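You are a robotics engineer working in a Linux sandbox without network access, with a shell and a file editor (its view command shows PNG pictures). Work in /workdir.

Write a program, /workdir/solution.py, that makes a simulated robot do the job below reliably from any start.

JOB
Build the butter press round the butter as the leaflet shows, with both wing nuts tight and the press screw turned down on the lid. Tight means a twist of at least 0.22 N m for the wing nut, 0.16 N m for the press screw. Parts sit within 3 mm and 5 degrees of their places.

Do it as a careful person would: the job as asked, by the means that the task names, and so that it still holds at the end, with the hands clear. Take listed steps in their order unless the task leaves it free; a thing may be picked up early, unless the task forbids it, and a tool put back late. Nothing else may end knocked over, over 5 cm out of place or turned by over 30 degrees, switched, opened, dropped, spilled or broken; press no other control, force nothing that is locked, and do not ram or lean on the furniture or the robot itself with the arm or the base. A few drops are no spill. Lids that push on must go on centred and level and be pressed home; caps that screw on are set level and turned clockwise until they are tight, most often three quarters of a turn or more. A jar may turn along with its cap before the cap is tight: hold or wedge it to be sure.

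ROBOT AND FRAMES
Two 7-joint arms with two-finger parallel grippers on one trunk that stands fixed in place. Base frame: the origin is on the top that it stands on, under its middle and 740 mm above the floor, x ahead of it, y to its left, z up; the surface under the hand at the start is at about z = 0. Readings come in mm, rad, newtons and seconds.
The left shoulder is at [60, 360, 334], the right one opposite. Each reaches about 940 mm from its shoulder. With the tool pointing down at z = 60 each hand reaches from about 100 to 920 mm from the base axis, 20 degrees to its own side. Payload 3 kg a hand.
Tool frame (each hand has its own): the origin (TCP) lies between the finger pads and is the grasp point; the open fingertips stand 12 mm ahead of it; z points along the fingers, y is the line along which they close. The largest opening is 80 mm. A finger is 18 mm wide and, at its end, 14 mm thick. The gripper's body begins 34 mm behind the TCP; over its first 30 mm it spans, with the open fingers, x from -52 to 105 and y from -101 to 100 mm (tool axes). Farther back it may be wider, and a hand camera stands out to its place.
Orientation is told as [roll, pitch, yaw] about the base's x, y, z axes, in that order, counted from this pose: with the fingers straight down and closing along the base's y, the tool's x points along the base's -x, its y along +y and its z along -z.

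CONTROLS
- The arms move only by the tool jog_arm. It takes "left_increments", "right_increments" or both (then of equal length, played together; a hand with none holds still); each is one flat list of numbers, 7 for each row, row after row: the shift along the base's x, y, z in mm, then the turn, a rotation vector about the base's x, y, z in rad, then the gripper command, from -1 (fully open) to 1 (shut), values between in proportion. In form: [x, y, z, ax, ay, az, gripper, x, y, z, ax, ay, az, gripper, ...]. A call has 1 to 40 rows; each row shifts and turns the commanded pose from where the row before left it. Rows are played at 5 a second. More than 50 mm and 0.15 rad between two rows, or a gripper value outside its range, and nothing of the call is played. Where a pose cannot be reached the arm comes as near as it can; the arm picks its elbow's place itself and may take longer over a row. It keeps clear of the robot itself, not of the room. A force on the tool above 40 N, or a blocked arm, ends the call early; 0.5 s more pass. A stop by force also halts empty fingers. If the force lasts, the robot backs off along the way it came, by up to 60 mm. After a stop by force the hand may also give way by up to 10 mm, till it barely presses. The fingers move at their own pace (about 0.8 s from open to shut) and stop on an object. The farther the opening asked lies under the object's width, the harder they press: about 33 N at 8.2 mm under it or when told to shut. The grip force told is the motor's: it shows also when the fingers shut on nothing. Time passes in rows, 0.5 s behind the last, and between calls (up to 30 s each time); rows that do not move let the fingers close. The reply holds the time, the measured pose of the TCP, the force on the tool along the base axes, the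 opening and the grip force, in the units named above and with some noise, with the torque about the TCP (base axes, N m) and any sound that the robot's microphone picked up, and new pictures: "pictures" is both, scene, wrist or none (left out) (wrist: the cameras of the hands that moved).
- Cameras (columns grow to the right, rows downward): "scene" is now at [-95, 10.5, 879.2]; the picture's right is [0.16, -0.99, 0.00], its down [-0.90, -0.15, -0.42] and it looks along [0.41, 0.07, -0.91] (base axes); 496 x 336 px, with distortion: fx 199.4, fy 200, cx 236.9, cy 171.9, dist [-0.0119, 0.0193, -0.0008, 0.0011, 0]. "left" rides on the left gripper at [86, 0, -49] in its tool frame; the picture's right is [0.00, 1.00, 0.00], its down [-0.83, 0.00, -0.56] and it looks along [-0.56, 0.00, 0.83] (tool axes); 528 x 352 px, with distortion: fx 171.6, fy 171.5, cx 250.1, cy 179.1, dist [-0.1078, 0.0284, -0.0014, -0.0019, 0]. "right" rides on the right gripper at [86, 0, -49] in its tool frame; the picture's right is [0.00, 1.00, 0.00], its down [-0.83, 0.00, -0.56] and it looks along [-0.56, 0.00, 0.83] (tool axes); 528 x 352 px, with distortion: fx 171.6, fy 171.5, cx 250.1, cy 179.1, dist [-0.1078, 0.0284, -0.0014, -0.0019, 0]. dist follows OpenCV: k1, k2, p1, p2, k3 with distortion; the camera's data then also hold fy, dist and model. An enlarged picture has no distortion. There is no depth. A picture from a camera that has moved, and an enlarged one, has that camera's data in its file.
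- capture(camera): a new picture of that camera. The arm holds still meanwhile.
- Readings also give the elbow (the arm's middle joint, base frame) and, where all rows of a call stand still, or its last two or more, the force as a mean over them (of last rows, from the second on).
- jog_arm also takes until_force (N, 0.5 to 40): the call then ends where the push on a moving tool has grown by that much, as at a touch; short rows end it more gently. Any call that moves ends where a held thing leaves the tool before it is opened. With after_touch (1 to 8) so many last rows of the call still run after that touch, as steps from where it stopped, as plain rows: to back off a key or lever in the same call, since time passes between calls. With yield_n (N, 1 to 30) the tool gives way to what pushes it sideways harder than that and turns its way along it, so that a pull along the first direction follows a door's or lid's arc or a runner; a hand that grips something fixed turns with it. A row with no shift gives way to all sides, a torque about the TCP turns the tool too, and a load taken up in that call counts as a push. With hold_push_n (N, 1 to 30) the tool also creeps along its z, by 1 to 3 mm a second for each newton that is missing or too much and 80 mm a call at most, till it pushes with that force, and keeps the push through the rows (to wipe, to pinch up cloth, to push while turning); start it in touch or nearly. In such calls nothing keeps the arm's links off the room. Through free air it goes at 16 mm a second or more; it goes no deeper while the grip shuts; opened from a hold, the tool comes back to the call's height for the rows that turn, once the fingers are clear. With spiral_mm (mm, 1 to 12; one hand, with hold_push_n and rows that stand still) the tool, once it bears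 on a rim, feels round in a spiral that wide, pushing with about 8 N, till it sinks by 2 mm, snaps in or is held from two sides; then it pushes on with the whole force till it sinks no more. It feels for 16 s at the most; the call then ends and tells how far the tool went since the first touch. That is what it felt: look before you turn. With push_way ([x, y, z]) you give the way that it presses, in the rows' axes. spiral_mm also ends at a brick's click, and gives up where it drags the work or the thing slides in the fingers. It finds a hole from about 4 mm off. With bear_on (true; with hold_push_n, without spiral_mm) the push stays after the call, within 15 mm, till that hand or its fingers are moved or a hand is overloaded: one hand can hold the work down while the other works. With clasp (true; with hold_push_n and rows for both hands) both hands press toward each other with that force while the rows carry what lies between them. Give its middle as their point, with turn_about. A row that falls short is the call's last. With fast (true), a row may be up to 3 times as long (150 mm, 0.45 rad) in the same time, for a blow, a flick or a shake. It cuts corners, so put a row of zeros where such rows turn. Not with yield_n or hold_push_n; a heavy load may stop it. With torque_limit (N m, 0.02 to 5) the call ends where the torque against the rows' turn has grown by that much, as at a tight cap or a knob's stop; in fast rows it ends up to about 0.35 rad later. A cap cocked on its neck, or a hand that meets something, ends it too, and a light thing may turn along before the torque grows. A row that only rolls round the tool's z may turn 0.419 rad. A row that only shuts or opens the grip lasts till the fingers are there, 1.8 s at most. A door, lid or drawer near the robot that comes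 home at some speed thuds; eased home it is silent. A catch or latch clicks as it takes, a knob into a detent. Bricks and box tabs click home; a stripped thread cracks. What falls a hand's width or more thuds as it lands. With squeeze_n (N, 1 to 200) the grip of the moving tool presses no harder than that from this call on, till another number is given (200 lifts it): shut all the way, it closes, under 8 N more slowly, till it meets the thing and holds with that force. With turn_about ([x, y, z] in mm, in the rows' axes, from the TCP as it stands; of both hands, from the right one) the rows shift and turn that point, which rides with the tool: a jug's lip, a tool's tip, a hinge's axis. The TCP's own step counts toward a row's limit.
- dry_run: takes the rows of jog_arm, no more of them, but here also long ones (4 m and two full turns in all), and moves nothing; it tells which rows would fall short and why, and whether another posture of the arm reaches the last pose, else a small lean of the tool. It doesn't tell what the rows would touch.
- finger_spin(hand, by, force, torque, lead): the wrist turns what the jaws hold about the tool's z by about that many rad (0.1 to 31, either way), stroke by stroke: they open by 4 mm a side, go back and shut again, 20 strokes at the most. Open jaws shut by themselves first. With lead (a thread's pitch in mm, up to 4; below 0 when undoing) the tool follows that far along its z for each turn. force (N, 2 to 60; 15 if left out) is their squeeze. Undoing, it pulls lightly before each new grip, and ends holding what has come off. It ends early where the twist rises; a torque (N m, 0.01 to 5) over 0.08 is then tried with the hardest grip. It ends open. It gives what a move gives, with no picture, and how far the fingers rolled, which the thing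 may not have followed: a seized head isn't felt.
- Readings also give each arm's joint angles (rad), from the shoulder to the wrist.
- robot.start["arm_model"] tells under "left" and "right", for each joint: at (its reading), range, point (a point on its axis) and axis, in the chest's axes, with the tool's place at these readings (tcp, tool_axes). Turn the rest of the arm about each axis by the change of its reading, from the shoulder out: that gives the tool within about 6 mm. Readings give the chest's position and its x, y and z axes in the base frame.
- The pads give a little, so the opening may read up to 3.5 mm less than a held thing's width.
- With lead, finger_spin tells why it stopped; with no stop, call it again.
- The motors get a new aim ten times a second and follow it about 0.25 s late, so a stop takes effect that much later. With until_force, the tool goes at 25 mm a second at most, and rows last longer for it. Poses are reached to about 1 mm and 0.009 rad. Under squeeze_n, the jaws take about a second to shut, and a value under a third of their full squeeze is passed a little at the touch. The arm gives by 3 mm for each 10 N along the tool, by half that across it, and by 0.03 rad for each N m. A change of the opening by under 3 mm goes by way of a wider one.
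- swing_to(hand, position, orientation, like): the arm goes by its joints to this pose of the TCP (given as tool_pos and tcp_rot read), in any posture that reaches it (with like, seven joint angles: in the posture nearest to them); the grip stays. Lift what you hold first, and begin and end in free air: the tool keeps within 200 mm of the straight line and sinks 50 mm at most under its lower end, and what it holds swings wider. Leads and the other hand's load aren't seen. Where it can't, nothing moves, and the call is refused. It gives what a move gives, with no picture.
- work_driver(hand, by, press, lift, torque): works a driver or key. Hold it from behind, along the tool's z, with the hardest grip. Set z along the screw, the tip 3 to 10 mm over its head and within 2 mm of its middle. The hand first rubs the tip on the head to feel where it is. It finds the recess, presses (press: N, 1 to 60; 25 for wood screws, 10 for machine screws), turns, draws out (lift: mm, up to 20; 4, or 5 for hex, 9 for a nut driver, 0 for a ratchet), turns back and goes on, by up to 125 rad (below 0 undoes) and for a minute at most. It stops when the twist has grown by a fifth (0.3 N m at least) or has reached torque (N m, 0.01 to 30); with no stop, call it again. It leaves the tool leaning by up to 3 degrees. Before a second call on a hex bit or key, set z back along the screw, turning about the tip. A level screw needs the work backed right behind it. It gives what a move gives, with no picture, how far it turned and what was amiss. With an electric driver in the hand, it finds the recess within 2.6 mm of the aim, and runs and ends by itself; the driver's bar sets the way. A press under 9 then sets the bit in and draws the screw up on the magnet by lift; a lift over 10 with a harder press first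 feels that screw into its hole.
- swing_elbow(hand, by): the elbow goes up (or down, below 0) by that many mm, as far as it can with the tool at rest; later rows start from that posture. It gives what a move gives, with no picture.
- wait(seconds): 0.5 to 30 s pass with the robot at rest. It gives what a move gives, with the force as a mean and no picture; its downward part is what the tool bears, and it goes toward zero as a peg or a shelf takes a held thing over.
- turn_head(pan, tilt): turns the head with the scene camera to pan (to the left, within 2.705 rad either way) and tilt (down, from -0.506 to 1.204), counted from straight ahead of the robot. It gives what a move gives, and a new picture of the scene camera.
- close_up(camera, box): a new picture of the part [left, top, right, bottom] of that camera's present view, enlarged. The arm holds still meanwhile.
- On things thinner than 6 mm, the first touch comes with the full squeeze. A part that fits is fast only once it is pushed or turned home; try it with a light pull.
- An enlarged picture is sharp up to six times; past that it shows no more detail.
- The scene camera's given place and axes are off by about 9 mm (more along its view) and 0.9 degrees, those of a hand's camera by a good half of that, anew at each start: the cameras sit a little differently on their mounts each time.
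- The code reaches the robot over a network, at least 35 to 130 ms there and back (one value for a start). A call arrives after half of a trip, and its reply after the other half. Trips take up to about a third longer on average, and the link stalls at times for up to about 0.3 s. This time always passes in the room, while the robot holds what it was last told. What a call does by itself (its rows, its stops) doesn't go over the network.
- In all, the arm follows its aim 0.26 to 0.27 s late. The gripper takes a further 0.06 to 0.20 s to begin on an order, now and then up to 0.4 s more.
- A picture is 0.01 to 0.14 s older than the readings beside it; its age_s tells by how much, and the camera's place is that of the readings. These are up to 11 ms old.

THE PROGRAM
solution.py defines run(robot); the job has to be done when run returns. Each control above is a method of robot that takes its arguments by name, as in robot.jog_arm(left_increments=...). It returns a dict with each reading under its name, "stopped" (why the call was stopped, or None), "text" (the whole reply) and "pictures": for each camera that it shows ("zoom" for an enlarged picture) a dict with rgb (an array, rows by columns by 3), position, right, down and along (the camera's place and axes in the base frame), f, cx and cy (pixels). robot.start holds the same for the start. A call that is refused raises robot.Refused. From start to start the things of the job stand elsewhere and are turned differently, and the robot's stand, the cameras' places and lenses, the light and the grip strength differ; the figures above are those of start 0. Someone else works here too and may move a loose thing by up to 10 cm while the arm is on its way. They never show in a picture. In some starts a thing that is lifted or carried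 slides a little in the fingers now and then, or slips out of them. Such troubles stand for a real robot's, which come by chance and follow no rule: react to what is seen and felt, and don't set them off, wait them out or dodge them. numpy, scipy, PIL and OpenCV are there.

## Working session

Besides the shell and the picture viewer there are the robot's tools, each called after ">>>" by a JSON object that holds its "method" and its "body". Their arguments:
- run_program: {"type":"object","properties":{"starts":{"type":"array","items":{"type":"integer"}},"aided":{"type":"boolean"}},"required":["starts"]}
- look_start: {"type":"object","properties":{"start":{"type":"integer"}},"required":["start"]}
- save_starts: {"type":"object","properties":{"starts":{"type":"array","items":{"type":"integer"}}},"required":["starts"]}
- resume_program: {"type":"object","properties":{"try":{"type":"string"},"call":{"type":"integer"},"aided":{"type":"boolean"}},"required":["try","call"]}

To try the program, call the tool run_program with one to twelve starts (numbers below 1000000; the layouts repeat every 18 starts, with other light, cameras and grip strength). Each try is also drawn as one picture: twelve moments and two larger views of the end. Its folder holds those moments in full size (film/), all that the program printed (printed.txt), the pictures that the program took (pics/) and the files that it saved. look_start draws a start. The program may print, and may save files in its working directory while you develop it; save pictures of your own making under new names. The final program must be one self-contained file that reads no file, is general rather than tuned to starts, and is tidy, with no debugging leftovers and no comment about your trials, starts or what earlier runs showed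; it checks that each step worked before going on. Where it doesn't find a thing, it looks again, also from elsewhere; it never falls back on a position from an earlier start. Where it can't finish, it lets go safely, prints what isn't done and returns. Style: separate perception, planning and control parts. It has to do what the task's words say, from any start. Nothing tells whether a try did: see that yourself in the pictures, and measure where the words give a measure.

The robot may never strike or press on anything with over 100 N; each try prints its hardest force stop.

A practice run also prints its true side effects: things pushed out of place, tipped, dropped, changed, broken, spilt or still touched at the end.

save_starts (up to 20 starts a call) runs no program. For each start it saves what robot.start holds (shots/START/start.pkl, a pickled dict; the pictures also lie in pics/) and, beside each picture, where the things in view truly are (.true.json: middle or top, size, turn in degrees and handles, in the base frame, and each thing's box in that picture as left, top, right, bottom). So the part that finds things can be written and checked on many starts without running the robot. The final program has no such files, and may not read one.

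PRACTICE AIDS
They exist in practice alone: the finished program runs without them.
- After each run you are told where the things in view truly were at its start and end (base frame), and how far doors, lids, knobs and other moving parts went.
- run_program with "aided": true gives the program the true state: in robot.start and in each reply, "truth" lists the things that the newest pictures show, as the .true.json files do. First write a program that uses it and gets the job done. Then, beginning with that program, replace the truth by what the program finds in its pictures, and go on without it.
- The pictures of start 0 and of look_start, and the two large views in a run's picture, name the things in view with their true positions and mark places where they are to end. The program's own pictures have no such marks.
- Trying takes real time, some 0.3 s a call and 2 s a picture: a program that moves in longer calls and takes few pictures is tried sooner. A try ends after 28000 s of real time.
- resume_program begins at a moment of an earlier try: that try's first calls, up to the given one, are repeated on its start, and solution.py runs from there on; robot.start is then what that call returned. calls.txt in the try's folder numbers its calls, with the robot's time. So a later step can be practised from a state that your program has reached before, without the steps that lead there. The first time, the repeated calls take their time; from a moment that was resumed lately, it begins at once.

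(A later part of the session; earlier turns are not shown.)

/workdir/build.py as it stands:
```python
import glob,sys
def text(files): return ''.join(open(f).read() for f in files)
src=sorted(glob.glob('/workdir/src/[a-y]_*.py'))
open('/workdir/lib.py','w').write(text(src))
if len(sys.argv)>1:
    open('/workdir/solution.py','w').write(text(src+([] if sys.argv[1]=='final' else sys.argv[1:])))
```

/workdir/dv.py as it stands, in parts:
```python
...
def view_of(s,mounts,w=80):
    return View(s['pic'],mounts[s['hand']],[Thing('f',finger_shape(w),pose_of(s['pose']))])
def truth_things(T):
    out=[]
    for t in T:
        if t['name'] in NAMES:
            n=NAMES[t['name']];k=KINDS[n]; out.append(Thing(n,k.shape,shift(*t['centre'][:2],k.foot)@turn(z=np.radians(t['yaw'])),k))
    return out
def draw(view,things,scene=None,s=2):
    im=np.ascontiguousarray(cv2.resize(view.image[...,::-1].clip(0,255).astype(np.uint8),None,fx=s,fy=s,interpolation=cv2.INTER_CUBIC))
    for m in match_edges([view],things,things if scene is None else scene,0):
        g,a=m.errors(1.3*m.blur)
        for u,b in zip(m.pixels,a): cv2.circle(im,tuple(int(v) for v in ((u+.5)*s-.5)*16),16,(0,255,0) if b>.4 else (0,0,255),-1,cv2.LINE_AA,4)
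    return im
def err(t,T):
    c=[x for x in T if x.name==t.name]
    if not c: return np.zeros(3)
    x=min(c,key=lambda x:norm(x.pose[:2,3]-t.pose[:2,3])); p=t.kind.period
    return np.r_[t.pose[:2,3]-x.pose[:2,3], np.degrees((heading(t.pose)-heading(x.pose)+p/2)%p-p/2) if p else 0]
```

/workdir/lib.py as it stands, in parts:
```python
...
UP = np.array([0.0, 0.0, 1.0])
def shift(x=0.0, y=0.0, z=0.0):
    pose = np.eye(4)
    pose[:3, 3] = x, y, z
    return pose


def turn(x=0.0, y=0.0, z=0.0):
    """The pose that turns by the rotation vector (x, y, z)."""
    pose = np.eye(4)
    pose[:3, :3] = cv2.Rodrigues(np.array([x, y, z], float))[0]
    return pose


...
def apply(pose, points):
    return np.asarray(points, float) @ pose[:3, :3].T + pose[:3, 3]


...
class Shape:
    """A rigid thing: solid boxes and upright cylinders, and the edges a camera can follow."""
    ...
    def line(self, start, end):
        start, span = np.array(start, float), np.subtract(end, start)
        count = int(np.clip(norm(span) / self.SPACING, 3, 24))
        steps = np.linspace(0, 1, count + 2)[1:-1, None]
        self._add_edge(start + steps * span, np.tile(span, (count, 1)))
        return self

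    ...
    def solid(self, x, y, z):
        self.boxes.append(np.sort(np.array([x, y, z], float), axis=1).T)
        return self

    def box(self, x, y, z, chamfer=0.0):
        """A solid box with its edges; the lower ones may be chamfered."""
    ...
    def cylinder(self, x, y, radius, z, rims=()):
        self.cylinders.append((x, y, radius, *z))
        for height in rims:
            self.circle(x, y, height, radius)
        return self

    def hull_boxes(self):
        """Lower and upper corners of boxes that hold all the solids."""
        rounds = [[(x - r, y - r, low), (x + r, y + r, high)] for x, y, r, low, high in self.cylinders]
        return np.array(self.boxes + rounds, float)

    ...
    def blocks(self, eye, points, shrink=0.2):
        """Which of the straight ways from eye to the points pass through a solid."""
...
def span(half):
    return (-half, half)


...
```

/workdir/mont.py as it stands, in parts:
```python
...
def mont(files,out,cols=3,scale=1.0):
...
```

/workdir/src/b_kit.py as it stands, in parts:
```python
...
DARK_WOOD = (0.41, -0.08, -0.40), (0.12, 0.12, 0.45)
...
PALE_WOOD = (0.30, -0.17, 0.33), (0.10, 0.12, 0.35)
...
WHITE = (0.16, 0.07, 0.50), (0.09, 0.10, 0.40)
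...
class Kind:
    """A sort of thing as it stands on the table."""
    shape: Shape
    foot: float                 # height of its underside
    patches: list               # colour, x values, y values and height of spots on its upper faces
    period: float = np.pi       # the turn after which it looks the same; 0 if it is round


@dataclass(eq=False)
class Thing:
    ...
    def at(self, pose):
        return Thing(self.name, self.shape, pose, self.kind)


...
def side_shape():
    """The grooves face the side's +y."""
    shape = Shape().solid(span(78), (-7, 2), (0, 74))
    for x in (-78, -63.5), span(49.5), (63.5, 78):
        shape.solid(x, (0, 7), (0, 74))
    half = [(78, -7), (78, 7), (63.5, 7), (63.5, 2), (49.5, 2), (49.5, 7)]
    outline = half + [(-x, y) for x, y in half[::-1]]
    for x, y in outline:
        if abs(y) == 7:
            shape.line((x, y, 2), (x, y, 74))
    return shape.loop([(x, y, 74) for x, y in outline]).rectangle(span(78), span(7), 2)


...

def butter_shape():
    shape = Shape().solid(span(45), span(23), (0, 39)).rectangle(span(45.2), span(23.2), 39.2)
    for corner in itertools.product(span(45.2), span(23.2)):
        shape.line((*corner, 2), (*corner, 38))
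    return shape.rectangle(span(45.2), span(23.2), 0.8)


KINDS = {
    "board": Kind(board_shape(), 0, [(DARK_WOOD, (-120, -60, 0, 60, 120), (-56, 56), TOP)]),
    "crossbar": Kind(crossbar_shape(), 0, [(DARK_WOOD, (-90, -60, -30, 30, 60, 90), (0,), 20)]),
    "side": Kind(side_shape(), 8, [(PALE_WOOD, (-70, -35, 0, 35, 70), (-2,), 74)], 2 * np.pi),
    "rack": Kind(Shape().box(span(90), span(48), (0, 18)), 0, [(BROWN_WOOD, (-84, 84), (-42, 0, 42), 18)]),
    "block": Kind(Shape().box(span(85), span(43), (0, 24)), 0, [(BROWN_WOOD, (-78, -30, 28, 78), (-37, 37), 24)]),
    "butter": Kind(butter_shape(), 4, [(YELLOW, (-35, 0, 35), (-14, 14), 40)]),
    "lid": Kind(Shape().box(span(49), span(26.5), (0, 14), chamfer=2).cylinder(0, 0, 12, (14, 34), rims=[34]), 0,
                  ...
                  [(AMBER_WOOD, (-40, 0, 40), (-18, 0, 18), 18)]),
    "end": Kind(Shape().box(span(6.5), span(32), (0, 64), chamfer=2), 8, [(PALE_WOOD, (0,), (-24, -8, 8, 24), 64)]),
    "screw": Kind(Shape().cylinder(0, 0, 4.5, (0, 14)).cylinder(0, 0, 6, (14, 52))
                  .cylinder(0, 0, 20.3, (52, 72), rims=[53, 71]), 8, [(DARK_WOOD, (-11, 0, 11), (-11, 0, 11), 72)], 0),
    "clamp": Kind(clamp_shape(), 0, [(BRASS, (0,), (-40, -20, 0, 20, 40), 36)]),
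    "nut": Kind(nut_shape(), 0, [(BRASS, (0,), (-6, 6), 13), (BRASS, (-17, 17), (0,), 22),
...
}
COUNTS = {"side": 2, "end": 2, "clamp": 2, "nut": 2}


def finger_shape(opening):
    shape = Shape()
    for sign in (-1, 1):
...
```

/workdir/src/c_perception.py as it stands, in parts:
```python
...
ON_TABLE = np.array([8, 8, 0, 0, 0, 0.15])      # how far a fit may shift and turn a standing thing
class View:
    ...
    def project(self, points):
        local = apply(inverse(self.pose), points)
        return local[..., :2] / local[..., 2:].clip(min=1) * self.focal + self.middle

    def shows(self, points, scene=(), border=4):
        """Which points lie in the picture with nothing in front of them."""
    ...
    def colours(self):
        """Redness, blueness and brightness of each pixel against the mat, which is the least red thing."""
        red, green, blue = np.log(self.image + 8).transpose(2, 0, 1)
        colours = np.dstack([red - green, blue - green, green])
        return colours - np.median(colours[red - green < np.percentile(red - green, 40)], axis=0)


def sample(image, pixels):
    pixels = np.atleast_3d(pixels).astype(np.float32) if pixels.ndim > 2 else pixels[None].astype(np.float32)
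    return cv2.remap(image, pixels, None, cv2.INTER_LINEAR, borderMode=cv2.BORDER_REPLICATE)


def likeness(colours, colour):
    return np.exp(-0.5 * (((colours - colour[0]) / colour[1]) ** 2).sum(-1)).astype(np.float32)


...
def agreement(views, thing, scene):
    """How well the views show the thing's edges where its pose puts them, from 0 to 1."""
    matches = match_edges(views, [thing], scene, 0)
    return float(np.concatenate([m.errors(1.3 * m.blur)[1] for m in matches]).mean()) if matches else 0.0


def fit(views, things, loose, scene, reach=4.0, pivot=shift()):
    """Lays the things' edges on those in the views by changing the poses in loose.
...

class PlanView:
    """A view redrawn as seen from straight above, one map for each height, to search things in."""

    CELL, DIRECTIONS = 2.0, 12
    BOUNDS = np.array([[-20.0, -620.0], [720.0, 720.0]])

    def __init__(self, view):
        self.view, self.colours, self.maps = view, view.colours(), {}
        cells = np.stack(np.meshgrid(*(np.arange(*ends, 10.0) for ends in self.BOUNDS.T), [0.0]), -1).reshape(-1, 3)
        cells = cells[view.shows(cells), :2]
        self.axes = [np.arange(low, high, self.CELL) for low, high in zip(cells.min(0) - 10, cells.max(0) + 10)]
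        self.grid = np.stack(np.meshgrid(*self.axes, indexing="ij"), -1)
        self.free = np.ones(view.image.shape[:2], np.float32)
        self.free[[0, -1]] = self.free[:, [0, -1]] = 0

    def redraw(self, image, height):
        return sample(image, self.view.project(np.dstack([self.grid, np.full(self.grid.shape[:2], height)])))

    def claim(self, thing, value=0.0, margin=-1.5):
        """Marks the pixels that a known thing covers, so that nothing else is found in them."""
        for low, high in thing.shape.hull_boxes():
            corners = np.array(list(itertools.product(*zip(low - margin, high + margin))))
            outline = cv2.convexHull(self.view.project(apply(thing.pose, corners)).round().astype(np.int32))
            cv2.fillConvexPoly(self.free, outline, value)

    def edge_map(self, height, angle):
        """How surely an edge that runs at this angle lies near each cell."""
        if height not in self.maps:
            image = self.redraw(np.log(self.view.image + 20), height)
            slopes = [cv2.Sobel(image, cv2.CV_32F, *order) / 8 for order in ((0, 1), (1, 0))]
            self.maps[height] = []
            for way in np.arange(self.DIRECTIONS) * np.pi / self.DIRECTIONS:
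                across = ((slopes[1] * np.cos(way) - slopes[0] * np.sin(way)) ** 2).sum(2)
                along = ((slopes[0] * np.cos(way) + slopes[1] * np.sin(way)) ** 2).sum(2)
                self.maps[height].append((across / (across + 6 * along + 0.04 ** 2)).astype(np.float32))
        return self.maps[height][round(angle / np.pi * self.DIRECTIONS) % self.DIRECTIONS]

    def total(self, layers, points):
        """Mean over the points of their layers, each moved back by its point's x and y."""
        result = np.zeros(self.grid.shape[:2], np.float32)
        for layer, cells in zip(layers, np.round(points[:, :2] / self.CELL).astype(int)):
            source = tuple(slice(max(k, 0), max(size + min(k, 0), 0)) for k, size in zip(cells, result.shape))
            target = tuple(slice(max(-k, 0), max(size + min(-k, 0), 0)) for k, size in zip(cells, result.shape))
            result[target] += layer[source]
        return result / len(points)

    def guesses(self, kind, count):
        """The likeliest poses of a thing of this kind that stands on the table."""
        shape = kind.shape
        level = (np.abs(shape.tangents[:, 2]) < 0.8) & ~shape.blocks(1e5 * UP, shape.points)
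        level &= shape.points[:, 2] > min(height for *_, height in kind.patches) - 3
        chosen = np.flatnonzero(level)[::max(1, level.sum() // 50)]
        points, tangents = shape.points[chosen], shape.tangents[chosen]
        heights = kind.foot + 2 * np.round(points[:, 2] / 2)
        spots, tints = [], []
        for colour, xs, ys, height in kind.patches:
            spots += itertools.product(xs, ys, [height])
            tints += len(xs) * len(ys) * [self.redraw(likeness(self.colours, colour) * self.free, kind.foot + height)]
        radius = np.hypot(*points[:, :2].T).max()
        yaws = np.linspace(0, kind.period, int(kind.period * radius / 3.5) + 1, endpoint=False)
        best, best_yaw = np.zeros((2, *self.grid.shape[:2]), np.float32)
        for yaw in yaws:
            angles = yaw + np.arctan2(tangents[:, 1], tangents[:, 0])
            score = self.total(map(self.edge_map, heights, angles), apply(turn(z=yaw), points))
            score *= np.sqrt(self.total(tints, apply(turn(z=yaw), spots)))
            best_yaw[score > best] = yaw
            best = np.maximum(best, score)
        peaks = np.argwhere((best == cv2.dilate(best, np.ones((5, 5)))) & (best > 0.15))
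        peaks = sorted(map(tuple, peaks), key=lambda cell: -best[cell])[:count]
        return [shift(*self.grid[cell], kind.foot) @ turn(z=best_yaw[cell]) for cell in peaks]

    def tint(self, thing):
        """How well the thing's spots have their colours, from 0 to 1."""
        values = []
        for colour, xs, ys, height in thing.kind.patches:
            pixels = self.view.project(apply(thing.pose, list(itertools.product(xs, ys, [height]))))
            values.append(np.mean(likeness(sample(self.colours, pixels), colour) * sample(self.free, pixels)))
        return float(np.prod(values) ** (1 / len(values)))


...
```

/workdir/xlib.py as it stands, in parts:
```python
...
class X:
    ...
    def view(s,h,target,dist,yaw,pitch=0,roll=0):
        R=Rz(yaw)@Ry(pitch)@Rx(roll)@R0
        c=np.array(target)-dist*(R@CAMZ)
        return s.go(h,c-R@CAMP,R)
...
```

View /workdir/tmp/a.png

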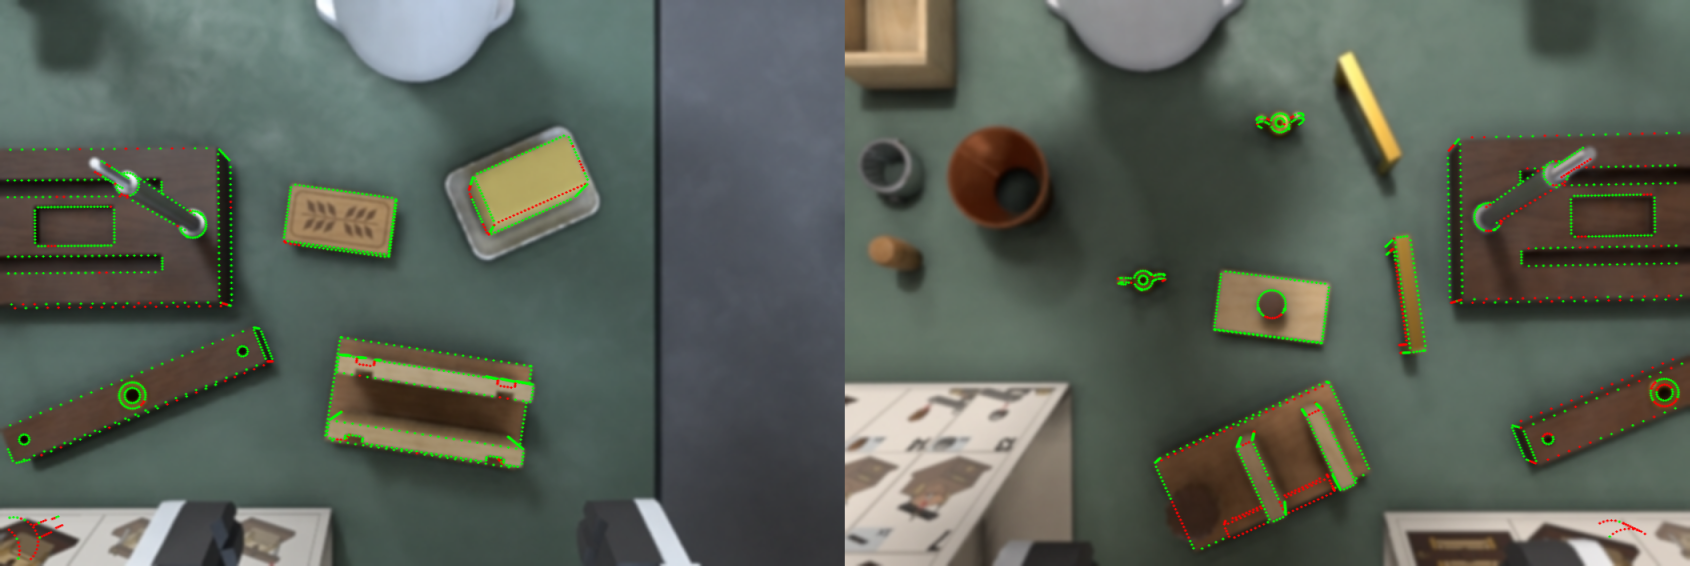

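```bash
cd /workdir && python - <<'E'
import re
s=open('src/c_perception.py').read()
i=s.index('class PlanView:')
s=s[:i]+'''class PlanView:
    """A view redrawn as seen from straight above, one map for each height, to search things in."""

    CELL, DIRECTIONS = 2.0, 12
    REGION = (0, 740), (-620, 700)

    def __init__(self, view):
        self.view, self.colours, self.maps = view, view.colours(), {}
        cells = np.stack(np.meshgrid(*(np.arange(*ends, 10.0) for ends in self.REGION), [0.0]), -1).reshape(-1, 3)
        cells = cells[view.shows(cells), :2]
        axes = [np.arange(low, high, self.CELL) for low, high in zip(cells.min(0) - 10, cells.max(0) + 10)]
        self.grid = np.stack(np.meshgrid(*axes, indexing="ij"), -1)
        self.free = None
        self.claim([])

    def claim(self, things, margin=-1.5):
        """Leaves only those pixels free that neither the fingers nor these things cover."""
        self.free = np.pad(np.ones(np.subtract(self.colours.shape[:2], 4), np.float32), 2)
        for thing in things + self.view.fingers:
            for low, high in thing.shape.hull_boxes():
                corners = apply(thing.pose, list(itertools.product(*zip(low - margin, high + margin))))
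                cv2.fillConvexPoly(self.free, cv2.convexHull(self.view.project(corners).round().astype(np.int32)), 0)

    def redraw(self, image, height):
        return sample(image, self.view.project(np.dstack([self.grid, np.full(self.grid.shape[:2], height)])))

    def colour_map(self, colour, height):
        return self.redraw(likeness(self.colours, colour) * self.free, height)

    def edge_maps(self, height):
        """For each direction, how surely an edge that runs that way passes through each cell."""
        if height not in self.maps:
            image = self.redraw(np.log(self.view.image + 20), height)
            x, y = (cv2.Sobel(image, cv2.CV_32F, *order) / 8 for order in ((0, 1), (1, 0)))
            xx, xy, yy = (x * x).sum(2), (x * y).sum(2), (y * y).sum(2)
            ways = np.linspace(0, 2 * np.pi, self.DIRECTIONS, endpoint=False, dtype=np.float32)[:, None, None]
            along = (xx + yy) / 2 + (xx - yy) / 2 * np.cos(ways) + xy * np.sin(ways)
            self.maps[height] = (xx + yy - along) / (xx + yy + 5 * along + 0.04 ** 2)
        return self.maps[height]

    def gather(self, maps, layers, cells, points):
        """For each cell the mean over points, counted from that cell, each read from its layer of maps."""
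        places = cells[:, None] + np.round(points[:, :2] / self.CELL).astype(int)
        return maps.take(np.ravel_multi_index((layers, *places.transpose(2, 0, 1)), maps.shape, mode="clip")).mean(1)

    def guesses(self, kind, count):
        """The likeliest poses of a standing thing of this kind, by its upper edges and its colours."""
        shape = kind.shape
        upper = (np.abs(shape.tangents[:, 2]) < 0.8) & ~shape.blocks(1e5 * UP, shape.points)
        upper &= shape.points[:, 2] > min(height for *_, height in kind.patches) - 3
        chosen = np.flatnonzero(upper)[::max(1, upper.sum() // 50)]
        points, slants = shape.points[chosen], np.arctan2(shape.tangents[chosen, 1], shape.tangents[chosen, 0])
        heights, levels = np.unique(kind.foot + 2 * np.round(points[:, 2] / 2), return_inverse=True)
        edges = np.concatenate([self.edge_maps(height) for height in heights])
        tints = np.array([self.colour_map(colour, kind.foot + height) for colour, *_, height in kind.patches])
        spots = np.array([(x, y, k) for k, (_, xs, ys, _) in enumerate(kind.patches) for x in xs for y in ys])
        cells = np.argwhere(cv2.blur(tints.max(0), (15, 15)) > 0.04)
        best, best_yaw = np.zeros((2, *self.grid.shape[:2]), np.float32)
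        steps = int(kind.period * np.hypot(*points[:, :2].T).max() / 3.5) + 1
        for yaw in np.linspace(0, min(kind.period, np.pi), steps, endpoint=False):
            tint = self.gather(tints, spots[:, 2], cells, apply(turn(z=yaw), spots))
            likely = cells[tint > 0.15]
            ways = np.round((slants + yaw) / np.pi * self.DIRECTIONS).astype(int) % self.DIRECTIONS
            score = self.gather(edges, levels * self.DIRECTIONS + ways, likely, apply(turn(z=yaw), points))
            score *= tint[tint > 0.15] ** 0.4
            better = score > best[tuple(likely.T)]
            best[tuple(likely[better].T)], best_yaw[tuple(likely[better].T)] = score[better], yaw
        peaks = map(tuple, np.argwhere((best == cv2.dilate(best, np.ones((7, 7)))) & (best > 0.2)))
        peaks = sorted(peaks, key=lambda cell: -best[cell])[:count]
        return [shift(*self.grid[cell], kind.foot) @ turn(z=best_yaw[cell]) for cell in peaks]

    def tint(self, thing):
        """How well the thing's spots have their colours, from 0 to 1."""
        values = []
        for colour, xs, ys, height in thing.kind.patches:
            pixels = self.view.project(apply(thing.pose, list(itertools.product(xs, ys, [height]))))
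            values.append(np.mean(likeness(sample(self.colours, pixels), colour) * sample(self.free, pixels)))
        return float(np.prod(values) ** (1 / len(values)))

    def outlines(self, mask, least):
        """The table points of each patch of a mask that has at least so many square mm."""
        count, labels = cv2.connectedComponents(cv2.morphologyEx(mask.astype(np.uint8), cv2.MORPH_OPEN, np.ones((2, 2))))
        patches = (self.grid[labels == label] for label in range(1, count))
        return [patch for patch in patches if len(patch) * self.CELL ** 2 > least]

    def leaflets(self):
        """The white sheets that lean away from the robot, found by their edges on the table."""
        found = []
        for patch in self.outlines(self.colour_map(WHITE, 0) > 0.25, 2000):
            ys, first = np.unique(patch[:, 1], return_index=True)
            xs = patch[first, 0]
            slants = np.linspace(-0.4, 0.4, 81)
            gaps = xs - slants[:, None] * ys
            fronts = np.percentile(gaps, 25, axis=1)
            on_edge = np.abs(gaps - fronts[:, None]) < 3
            k = on_edge.sum(1).argmax()
            low, high = ys[on_edge[k]][[0, -1]]
            if on_edge[k].sum() * self.CELL > 130 and xs.min() > 300:
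                middle = (low + high) / 2
                pose = shift(fronts[k] + slants[k] * middle, middle) @ turn(z=-slants[k]) @ turn(y=LEAFLET_LEAN)
                found.append(Thing("leaflet", Shape().solid((0, 60), span((high - low) / 2 + 2), (0, 300)), pose))
        return found

    def clutter(self, known):
        """Whatever is neither mat nor a known thing, as boxes to keep clear of."""
        self.claim(known, margin=8)
        redness, blueness, brightness = self.colours.transpose(2, 0, 1)
        foreign = redness + 0.15 * brightness.clip(-0.3, 0.5) > 0.14
        found = []
        for patch in self.outlines(self.redraw(foreign * self.free, 0) > 0.5, 500):
            middle, size, degrees = cv2.minAreaRect(patch.astype(np.float32))
            shape = Shape().solid(span(size[0] / 2), span(size[1] / 2), (0, CLUTTER_HEIGHT))
            found.append(Thing("clutter", shape, shift(*middle) @ turn(z=np.radians(degrees))))
        return found


def settle(views, thing, scene, reach=4.0):
    """Fits a standing thing, both ways round if they differ, and tells how well it agrees."""
    trials = [thing.at(thing.pose @ turn(z=yaw)) for yaw in ([0, np.pi] if thing.kind.period > np.pi else [0])]
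    others = [other for other in scene if other is not thing]
    for trial in trials:
        fit(views, [trial], {trial: ON_TABLE * [1, 1, 1, 1, 1, trial.kind.period > 0]}, others, reach)
    scores = [agreement(views, trial, others) for trial in trials]
    thing.pose = trials[int(np.argmax(scores))].pose
    return max(scores)


def detect(plans, name, scene):
    """A thing of this kind that is not in the scene yet, or None. Its holder is searched first."""
    kind = KINDS[name]
    holders = [thing for thing in scene if thing.name == kind.holder]
    sockets = [holder.pose @ turn(z=yaw) @ shift(*socket, kind.foot)
               for holder in holders for yaw in (0, np.pi) for socket in kind.sockets]
    for plan in plans:
        plan.claim([thing for thing in scene if thing not in holders])
    for anywhere, least in (False, 0.3), (True, 0.45):
        rated = []
        for plan in plans:
            for pose in plan.guesses(kind, 3) if anywhere else sockets:
                thing = Thing(name, kind.shape, pose, kind)
                shown = plan.view.shows(apply(pose, kind.shape.points)).mean()
                if shown > 0.6 and plan.tint(thing) > 0.05:
                    rated.append((settle([plan.view], thing, scene) * plan.tint(thing) ** 0.3 * shown, thing))
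        score, thing = max(rated, key=lambda pair: pair[0], default=(0, None))
        print('    ',name,anywhere,sorted([round(r[0],2) for r in rated])[::-1],end='')  # DEBUG
        if score > least:
            return thing
    return None
'''
s=s.replace('''    pixels = np.atleast_3d(pixels).astype(np.float32) if pixels.ndim > 2 else pixels[None].astype(np.float32)
''','''    pixels = (pixels if pixels.ndim > 2 else pixels[None]).astype(np.float32)
''')
open('src/c_perception.py','w').write(s)
s=open('src/b_kit.py').read()
s=s.replace('''    for x, y in outline:
        if abs(y) == 7:
            shape.line((x, y, 2), (x, y, 74))
''','''    for x, y in itertools.product(span(78), span(7)):
        shape.line((x, y, 2), (x, y, 74))
''')
s=s.replace('''0 if it is round
''','''0 if it is round
    holder: str = ""            # what it comes standing in
    sockets: tuple = ()         # and where in that
''')
s=s.replace('''    "side": Kind(side_shape(), 8, [(PALE_WOOD, (-70, -35, 0, 35, 70), (-2,), 74)], 2 * np.pi),
''','')
s=s.replace('''    "block": Kind(''','''    "side": Kind(side_shape(), 8, [(PALE_WOOD, (-70, -35, 0, 35, 70), (0,), 74)], 2 * np.pi, "rack", [(0, 26)]),
    "block": Kind(''')
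i=s.index('    "end": Kind'); j=s.index('    "clamp": Kind')
s=s[:i]+s[j:]
s=s.replace('''    "butter": Kind(''','''    "end": Kind(Shape().box(span(6.5), span(32), (0, 64), chamfer=2), 8,
                [(PALE_WOOD, (0,), (-24, -8, 8, 24), 64)], np.pi, "block", [(-60, 0), (0, 0)]),
    "screw": Kind(screw_shape(), 8, [(DARK_WOOD, (-11, 0, 11), (-11, 0, 11), 72)], 0, "block", [(57.5, 0)]),
    "butter": Kind(''')
s=s.replace('''def butter_shape():''','''def screw_shape():
    shape = Shape().cylinder(0, 0, 4.5, (0, 14)).cylinder(0, 0, 6, (14, 52))
    return shape.cylinder(0, 0, 20.3, (52, 72), rims=[53, 71])


def butter_shape():''')
s=s.replace('''COUNTS = {"side": 2, "end": 2, "clamp": 2, "nut": 2}
''','''COUNTS = {"side": 2, "end": 2, "clamp": 2, "nut": 2}
DISH = Shape().solid(span(62), span(42), (-4, 8))       # under the butter, from the butter's origin
LEAFLET_LEAN = 0.46
CLUTTER_HEIGHT = 100.0
''')
open('src/b_kit.py','w').write(s)
E
cat > t1.py <<'E'
from dv import *
import sys
np.set_printoptions(precision=1,suppress=True,linewidth=200)
ims=[]
for s in map(int,sys.argv[1:]):
    S=pickle.load(open(f'runs/006_start{s}/shots.pkl','rb')); T=truth_things(S[0]['truth0'])
    M={h:Thing(h,None) for h in('left','right')}
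    V=[view_of(x,M) if x['box'] else None for x in S]
    t0=time.time()
    b=detect([PlanView(V[3])],'board',[])
    sig=np.array([5,5,10,.012,.012,.012])
    vs=[V[i] for i in(3,4,5,6,7,8)]
    fit(vs,[b],{b:ON_TABLE,M['left']:sig,M['right']:sig},[b],12)
    print(s,'  cal',err(b,T),min(round(agreement([v],b,[b]),2) for v in vs))
    P=[PlanView(V[i]) for i in(0,1,3)]; scene=[b]
    for p in P: scene+=p.leaflets()
    print([ (t.pose[:2,3],t.shape.boxes[0][1,1]) for t in scene[1:]],[(t['centre'],t['yaw']) for t in S[0]['truth0'] if t['name']=='leaflet'])
    for n in list(KINDS)[1:]:
        for k in range(COUNTS.get(n,1)):
            t=detect(P,n,scene)
            if t is None: print('  ',n,'NONE'); continue
            scene.append(t); e=err(t,T)
            if n=='butter': scene.append(Thing('dish',DISH,t.pose))
            print(e,'BAD' if np.abs(e).max()>4 else '')
    cl=[c for p in P for c in p.clutter(scene)]
    print(round(time.time()-t0,1))
    for p in P[:2]:
        im=draw(p.view,[t for t in scene if t.kind],scene)
        for c in cl+[t for t in scene if not t.kind]:
            cv2.polylines(im,[(p.view.project(apply(c.pose,c.shape.corners()[[0,2,6,4]]))*2).astype(np.int32)],True,(255,0,255),2)
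        ims.append(im)
    pickle.dump((scene+cl,{h:m.pose for h,m in M.items()}),open(f'tmp/scene{s}.pkl','wb'))
mont(ims,f'tmp/a{sys.argv[1]}.png',4,.4)
E
python build.py && (OMP_NUM_THREADS=1 python t1.py 1 2 3 4 5 6 > tmp/o1 & OMP_NUM_THREADS=1 python t1.py 7 8 12 13 16 17 > tmp/o2; wait; head -36 tmp/o1; grep -E "BAD|NONE|cal|^\[\(" tmp/o1 tmp/o2 | cut -c1-260)
```

```text
     board False []     board True [np.float64(0.77), np.float64(0.38), np.float64(0.35)]1   cal [0.8 0.1 0.3] 0.82
[(array([547.2, 125. ]), np.float64(157.0)), (array([ 423., -531.]), np.float64(101.0)), (array([545.3,  11. ]), np.float64(149.0)), (array([546.,  72.]), np.float64(216.0))] [([638.0, 70.0, 133.0], -90.0)]
     crossbar False []     crossbar True [np.float64(0.81), np.float64(0.54), np.float64(0.47), np.float64(0.37), np.float64(0.35), np.float64(0.28), np.float64(0.26), np.float64(0.25), np.float64(0.23)][0.5 0.3 0.2] 
     rack False []     rack True [np.float64(0.79), np.float64(0.47), np.float64(0.39), np.float64(0.32), np.float64(0.29), np.float64(0.29), np.float64(0.25)][ 0.7  0.1 -0. ] 
     side False [np.float64(0.83), np.float64(0.82)][1.3 0.7 0.1] 
     side False [np.float64(0.82)][1.3 0.1 0.2] 
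     block False []     block True [np.float64(0.76), np.float64(0.72), np.float64(0.52), np.float64(0.52), np.float64(0.46), np.float64(0.42)][0. 0. 0.] 
     end False [np.float64(0.86), np.float64(0.86), np.float64(0.84), np.float64(0.83), np.float64(0.83), np.float64(0.83)][1.1 0.  0.7] 
     end False [np.float64(0.84), np.float64(0.83)][ 0.3 -0.3 -0.1] 
     screw False [np.float64(0.7), np.float64(0.12)][0.5 1.1 0. ] 
     butter False []     butter True [np.float64(0.6), np.float64(0.44), np.float64(0.43), np.float64(0.39), np.float64(0.36), np.float64(0.31), np.float64(0.25), np.float64(0.11)][ 1.3 -0.4 -0.5] 
     lid False []     lid True [np.float64(0.91), np.float64(0.77), np.float64(0.47), np.float64(0.46), np.float64(0.35), np.float64(0.33), np.float64(0.28)][1.3 0.6 0.2] 
     plate False []     plate True [np.float64(0.88), np.float64(0.68), np.float64(0.57), np.float64(0.54), np.float64(0.39), np.float64(0.27), np.float64(0.23), np.float64(0.21)][ 0.8 -0.9 -0.5] 
     clamp False []     clamp True [np.float64(0.85), np.float64(0.75), np.float64(0.67), np.float64(0.57), np.float64(0.5), np.float64(0.44), np.float64(0.24)][ 0.6 -0.3  0. ] 
     clamp False []     clamp True [np.float64(0.75), np.float64(0.57), np.float64(0.5), np.float64(0.44), np.float64(0.24), np.float64(0.23)][ 0.6  1.1 -0.3] 
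     nut False []     nut True [np.float64(0.79), np.float64(0.71), np.float64(0.27), np.float64(0.27), np.float64(0.24), np.float64(0.0), np.float64(0.0), np.float64(0.0), np.float64(0.0)][0.5 0.8 0.4] 
     nut False []     nut True [np.float64(0.71), np.float64(0.27), np.float64(0.27), np.float64(0.24), np.float64(0.0), np.float64(0.0), np.float64(0.0), np.float64(0.0), np.float64(0.0)][1.1 0.4 0.1] 
48.9
     board False []     board True [np.float64(0.47), np.float64(0.25), np.float64(0.19)]2   cal [ 0.1 -0.  -0.5] 0.74
[(array([542.,  40.]), np.float64(76.0)), (array([ 422., -531.]), np.float64(101.0)), (array([543.7,   1. ]), np.float64(139.0)), (array([544.,  72.]), np.float64(216.0))] [([638.0, 70.0, 133.0], -90.0)]
     crossbar False []     crossbar True [np.float64(0.68), np.float64(0.63), np.float64(0.33), np.float64(0.3), np.float64(0.22), np.float64(0.19), np.float64(0.19), np.float64(0.18), np.float64(0.12)][-0.5 -0.6 -0.1] 
     rack False []     rack True [np.float64(0.65), np.float64(0.42), np.float64(0.34), np.float64(0.32), np.float64(0.3), np.float64(0.28)][-0.7  0.   0.3] 
     side False [np.float64(0.91), np.float64(0.87)][-0.5 -0.3  0.1] 
     side False [np.float64(0.87)][ 0.1 -0.2  0.2] 
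     block False []     block True [np.float64(0.62), np.float64(0.43), np.float64(0.43), np.float64(0.41), np.float64(0.37)][0. 0. 0.] 
     end False [np.float64(0.83), np.float64(0.77), np.float64(0.6), np.float64(0.6), np.float64(0.41), np.float64(0.41)][ 0.5 -0.4 -0.5] 
     end False [np.float64(0.6), np.float64(0.6), np.float64(0.41), np.float64(0.41)][-0.   0.2 -1.1] 
     screw False [np.float64(0.4), np.float64(0.17)][-0.7  0.2  0. ] 
     butter False []     butter True [np.float64(0.6), np.float64(0.36), np.float64(0.36), np.float64(0.33), np.float64(0.28), np.float64(0.17), np.float64(0.17), np.float64(0.16)][-0.1  0.1 -0.3] 
     lid False []     lid True [np.float64(0.85), np.float64(0.61), np.float64(0.45), np.float64(0.29), np.float64(0.28), np.float64(0.25), np.float64(0.22), np.float64(0.21)][-0.4  0.3 -0.6] 
     plate False []     plate True [np.float64(0.77), np.float64(0.6), np.float64(0.37), np.float64(0.35), np.float64(0.28), np.float64(0.27), np.float64(0.16), np.float64(0.15)][-1.1 -0.   0.2] 
     clamp False []     clamp True [np.float64(0.64), np.float64(0.62), np.float64(0.56), np.float64(0.32), np.float64(0.28), np.float64(0.24), np.float64(0.22), np.float64(0.21), np.float64(0.18)][ 0.3  0.3 -0.4] 
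     clamp False []     clamp True [np.float64(0.56), np.float64(0.28), np.float64(0.24), np.float64(0.22), np.float64(0.21), np.float64(0.21), np.float64(0.18), np.float64(0.15), np.float64(0.12)][ 0.7  0.3 -0.2] 
     nut False []     nut True [np.float64(0.68), np.float64(0.66), np.float64(0.28), np.float64(0.2), np.float64(0.19), np.float64(0.19), np.float64(0.18), np.float64(0.18), np.float64(0.0)][-0.8  0.8 -2. ] 
     nut False []     nut True [np.float64(0.66), np.float64(0.28), np.float64(0.2), np.float64(0.19), np.float64(0.19), np.float64(0.18), np.float64(0.18), np.float64(0.0)][0.4 1.1 0.4] 
40.5
tmp/o1:     board False []     board True [np.float64(0.77), np.float64(0.38), np.float64(0.35)]1   cal [0.8 0.1 0.3] 0.82
tmp/o1:[(array([547.2, 125. ]), np.float64(157.0)), (array([ 423., -531.]), np.float64(101.0)), (array([545.3,  11. ]), np.float64(149.0)), (array([546.,  72.]), np.float64(216.0))] [([638.0, 70.0, 133.0], -90.0)]
tmp/o1:     board False []     board True [np.float64(0.47), np.float64(0.25), np.float64(0.19)]2   cal [ 0.1 -0.  -0.5] 0.74
tmp/o1:[(array([542.,  40.]), np.float64(76.0)), (array([ 422., -531.]), np.float64(101.0)), (array([543.7,   1. ]), np.float64(139.0)), (array([544.,  72.]), np.float64(216.0))] [([638.0, 70.0, 133.0], -90.0)]
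tmp/o1:     board False []     board True [np.float64(0.77), np.float64(0.35), np.float64(0.29)]3   cal [ 0.9  0.2 -0.2] 0.85
tmp/o1:[(array([537.1, 103. ]), np.float64(121.0)), (array([ 425., -528.]), np.float64(100.0)), (array([536.1,  84. ]), np.float64(86.0)), (array([538.2,  15. ]), np.float64(217.0))] [([629.0, 13.0, 133.0], -89.0)]
tmp/o1:     board False []     board True [np.float64(0.6), np.float64(0.3), np.float64(0.3)]4   cal [ 0.2 -0.4 -0.3] 0.81
tmp/o1:[(array([543.,  35.]), np.float64(77.0)), (array([ 422., -526.]), np.float64(96.0)), (array([544.,  83.]), np.float64(203.0))] [([638.0, 70.0, 133.0], -90.0)]
tmp/o1:     nut False []     nut True [np.float64(0.55), np.float64(0.2), np.float64(0.19), np.float64(0.19), np.float64(0.16), np.float64(0.0), np.float64(0.0), np.float64(0.0)][ -0.3  -0.5 -14.7] BAD
tmp/o1:     board False []     board True [np.float64(0.53), np.float64(0.29), np.float64(0.25)]5   cal [ 0.2 -0.  -0.4] 0.84
tmp/o1:[(array([539.,  40.]), np.float64(86.0)), (array([ 422., -532.]), np.float64(100.0)), (array([539.3,  95. ]), np.float64(75.0)), (array([539.2,  66. ]), np.float64(216.0))] [([633.0, 65.0, 133.0], -90.0)]
tmp/o1:     board False []     board True [np.float64(0.65), np.float64(0.37), np.float64(0.29)]6   cal [0.6 0.  0.3] 0.81
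tmp/o1:[(array([524.4,  85. ]), np.float64(113.0)), (array([ 423.1, -528. ]), np.float64(98.0)), (array([531.5, -30. ]), np.float64(190.0)), (array([530.3, -12. ]), np.float64(216.0))] [([622.0, -7.0, 133.0], -87.0)]
tmp/o2:     board False []     board True [np.float64(0.67), np.float64(0.34), np.float64(0.3)]7   cal [ 0.2 -0.6 -0.6] 0.84
tmp/o2:[(array([545.1,  27. ]), np.float64(71.0)), (array([ 424., -521.]), np.float64(93.0)), (array([545.3,  14. ]), np.float64(152.0)), (array([546.,  72.]), np.float64(216.0))] [([638.0, 70.0, 133.0], -90.0)]
tmp/o2:     board False []     board True [np.float64(0.71), np.float64(0.34), np.float64(0.27)]8   cal [-0.   0.9 -0.1] 0.81
tmp/o2:[(array([544., 128.]), np.float64(156.0)), (array([ 421., -531.]), np.float64(101.0)), (array([543.3,  10. ]), np.float64(148.0)), (array([543.6,  71. ]), np.float64(215.0))] [([638.0, 70.0, 133.0], -90.0)]
tmp/o2:     board False []     board True [np.float64(0.55), np.float64(0.26), np.float64(0.2)]12   cal [-0.2 -0.3 -0.4] 0.75
tmp/o2:[(array([544., 127.]), np.float64(155.0)), (array([ 422., -531.]), np.float64(101.0)), (array([545.2,  82. ]), np.float64(78.0)), (array([544.,  72.]), np.float64(216.0))] []
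tmp/o2:     board False []     board True [np.float64(0.64), np.float64(0.32), np.float64(0.31)]13   cal [ 0.7 -0.  -0.8] 0.79
tmp/o2:[(array([545.7, 214. ]), np.float64(68.0)), (array([ 422., -532.]), np.float64(100.0)), (array([547.6,  92. ]), np.float64(72.0)), (array([546.1,  71. ]), np.float64(217.0))] [([638.0, 70.0, 133.0], -90.0)]
tmp/o2:     board False []     board True [np.float64(0.55), np.float64(0.26), np.float64(0.12)]16   cal [ 0.1 -0.2  0.4] 0.8
tmp/o2:[(array([523.5, 150. ]), np.float64(188.0)), (array([ 423., -528.]), np.float64(98.0)), (array([525.7,  39. ]), np.float64(121.0)), (array([524.1, 129. ]), np.float64(217.0))] [([617.0, 126.0, 133.0], -89.0)]
tmp/o2:     board False []     board True [np.float64(0.61), np.float64(0.34), np.float64(0.28)]17   cal [-0.1  0.2 -0.1] 0.86
tmp/o2:[(array([545.,  47.]), np.float64(89.0)), (array([ 423.1, -528. ]), np.float64(98.0)), (array([543.5, 102. ]), np.float64(70.0)), (array([544.,  73.]), np.float64(215.0))] [([638.0, 70.0, 133.0], -90.0)]
```

```bash
cd /workdir && cp tmp/a1.png tmp/a.png && OMP_NUM_THREADS=1 python -m cProfile -s tottime t1.py 2 | grep -A16 "function calls" | cut -c1-150
```

```text
         1572802 function calls (1558052 primitive calls) in 46.778 seconds

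   Ordered by: internal time

   ncalls  tottime  percall  cumtime  percall filename:lineno(function)
     3592   27.800    0.008   32.336    0.009 lib.py:509(gather)
    52912    3.822    0.000    3.822    0.000 {method 'reduce' of 'numpy.ufunc' objects}
     3596    2.223    0.001    2.223    0.001 {method 'take' of 'numpy.ndarray' objects}
       31    1.365    0.044   37.735    1.217 lib.py:514(guesses)
     8423    1.326    0.000    2.522    0.000 lib.py:161(blocks)
    36597    0.968    0.000    1.017    0.000 lib.py:41(apply)
     5747    0.844    0.000    1.595    0.000 lib.py:356(project)
      336    0.750    0.002    1.207    0.004 lib.py:382(likeness)
      554    0.586    0.001    1.071    0.002 lib.py:402(_search)
    54881    0.476    0.000    0.476    0.000 _methods.py:98(_clip)
       63    0.451    0.007    1.533    0.024 lib.py:498(edge_maps)
    18207    0.326    0.000    0.499    0.000 lib.py:34(inverse)
```

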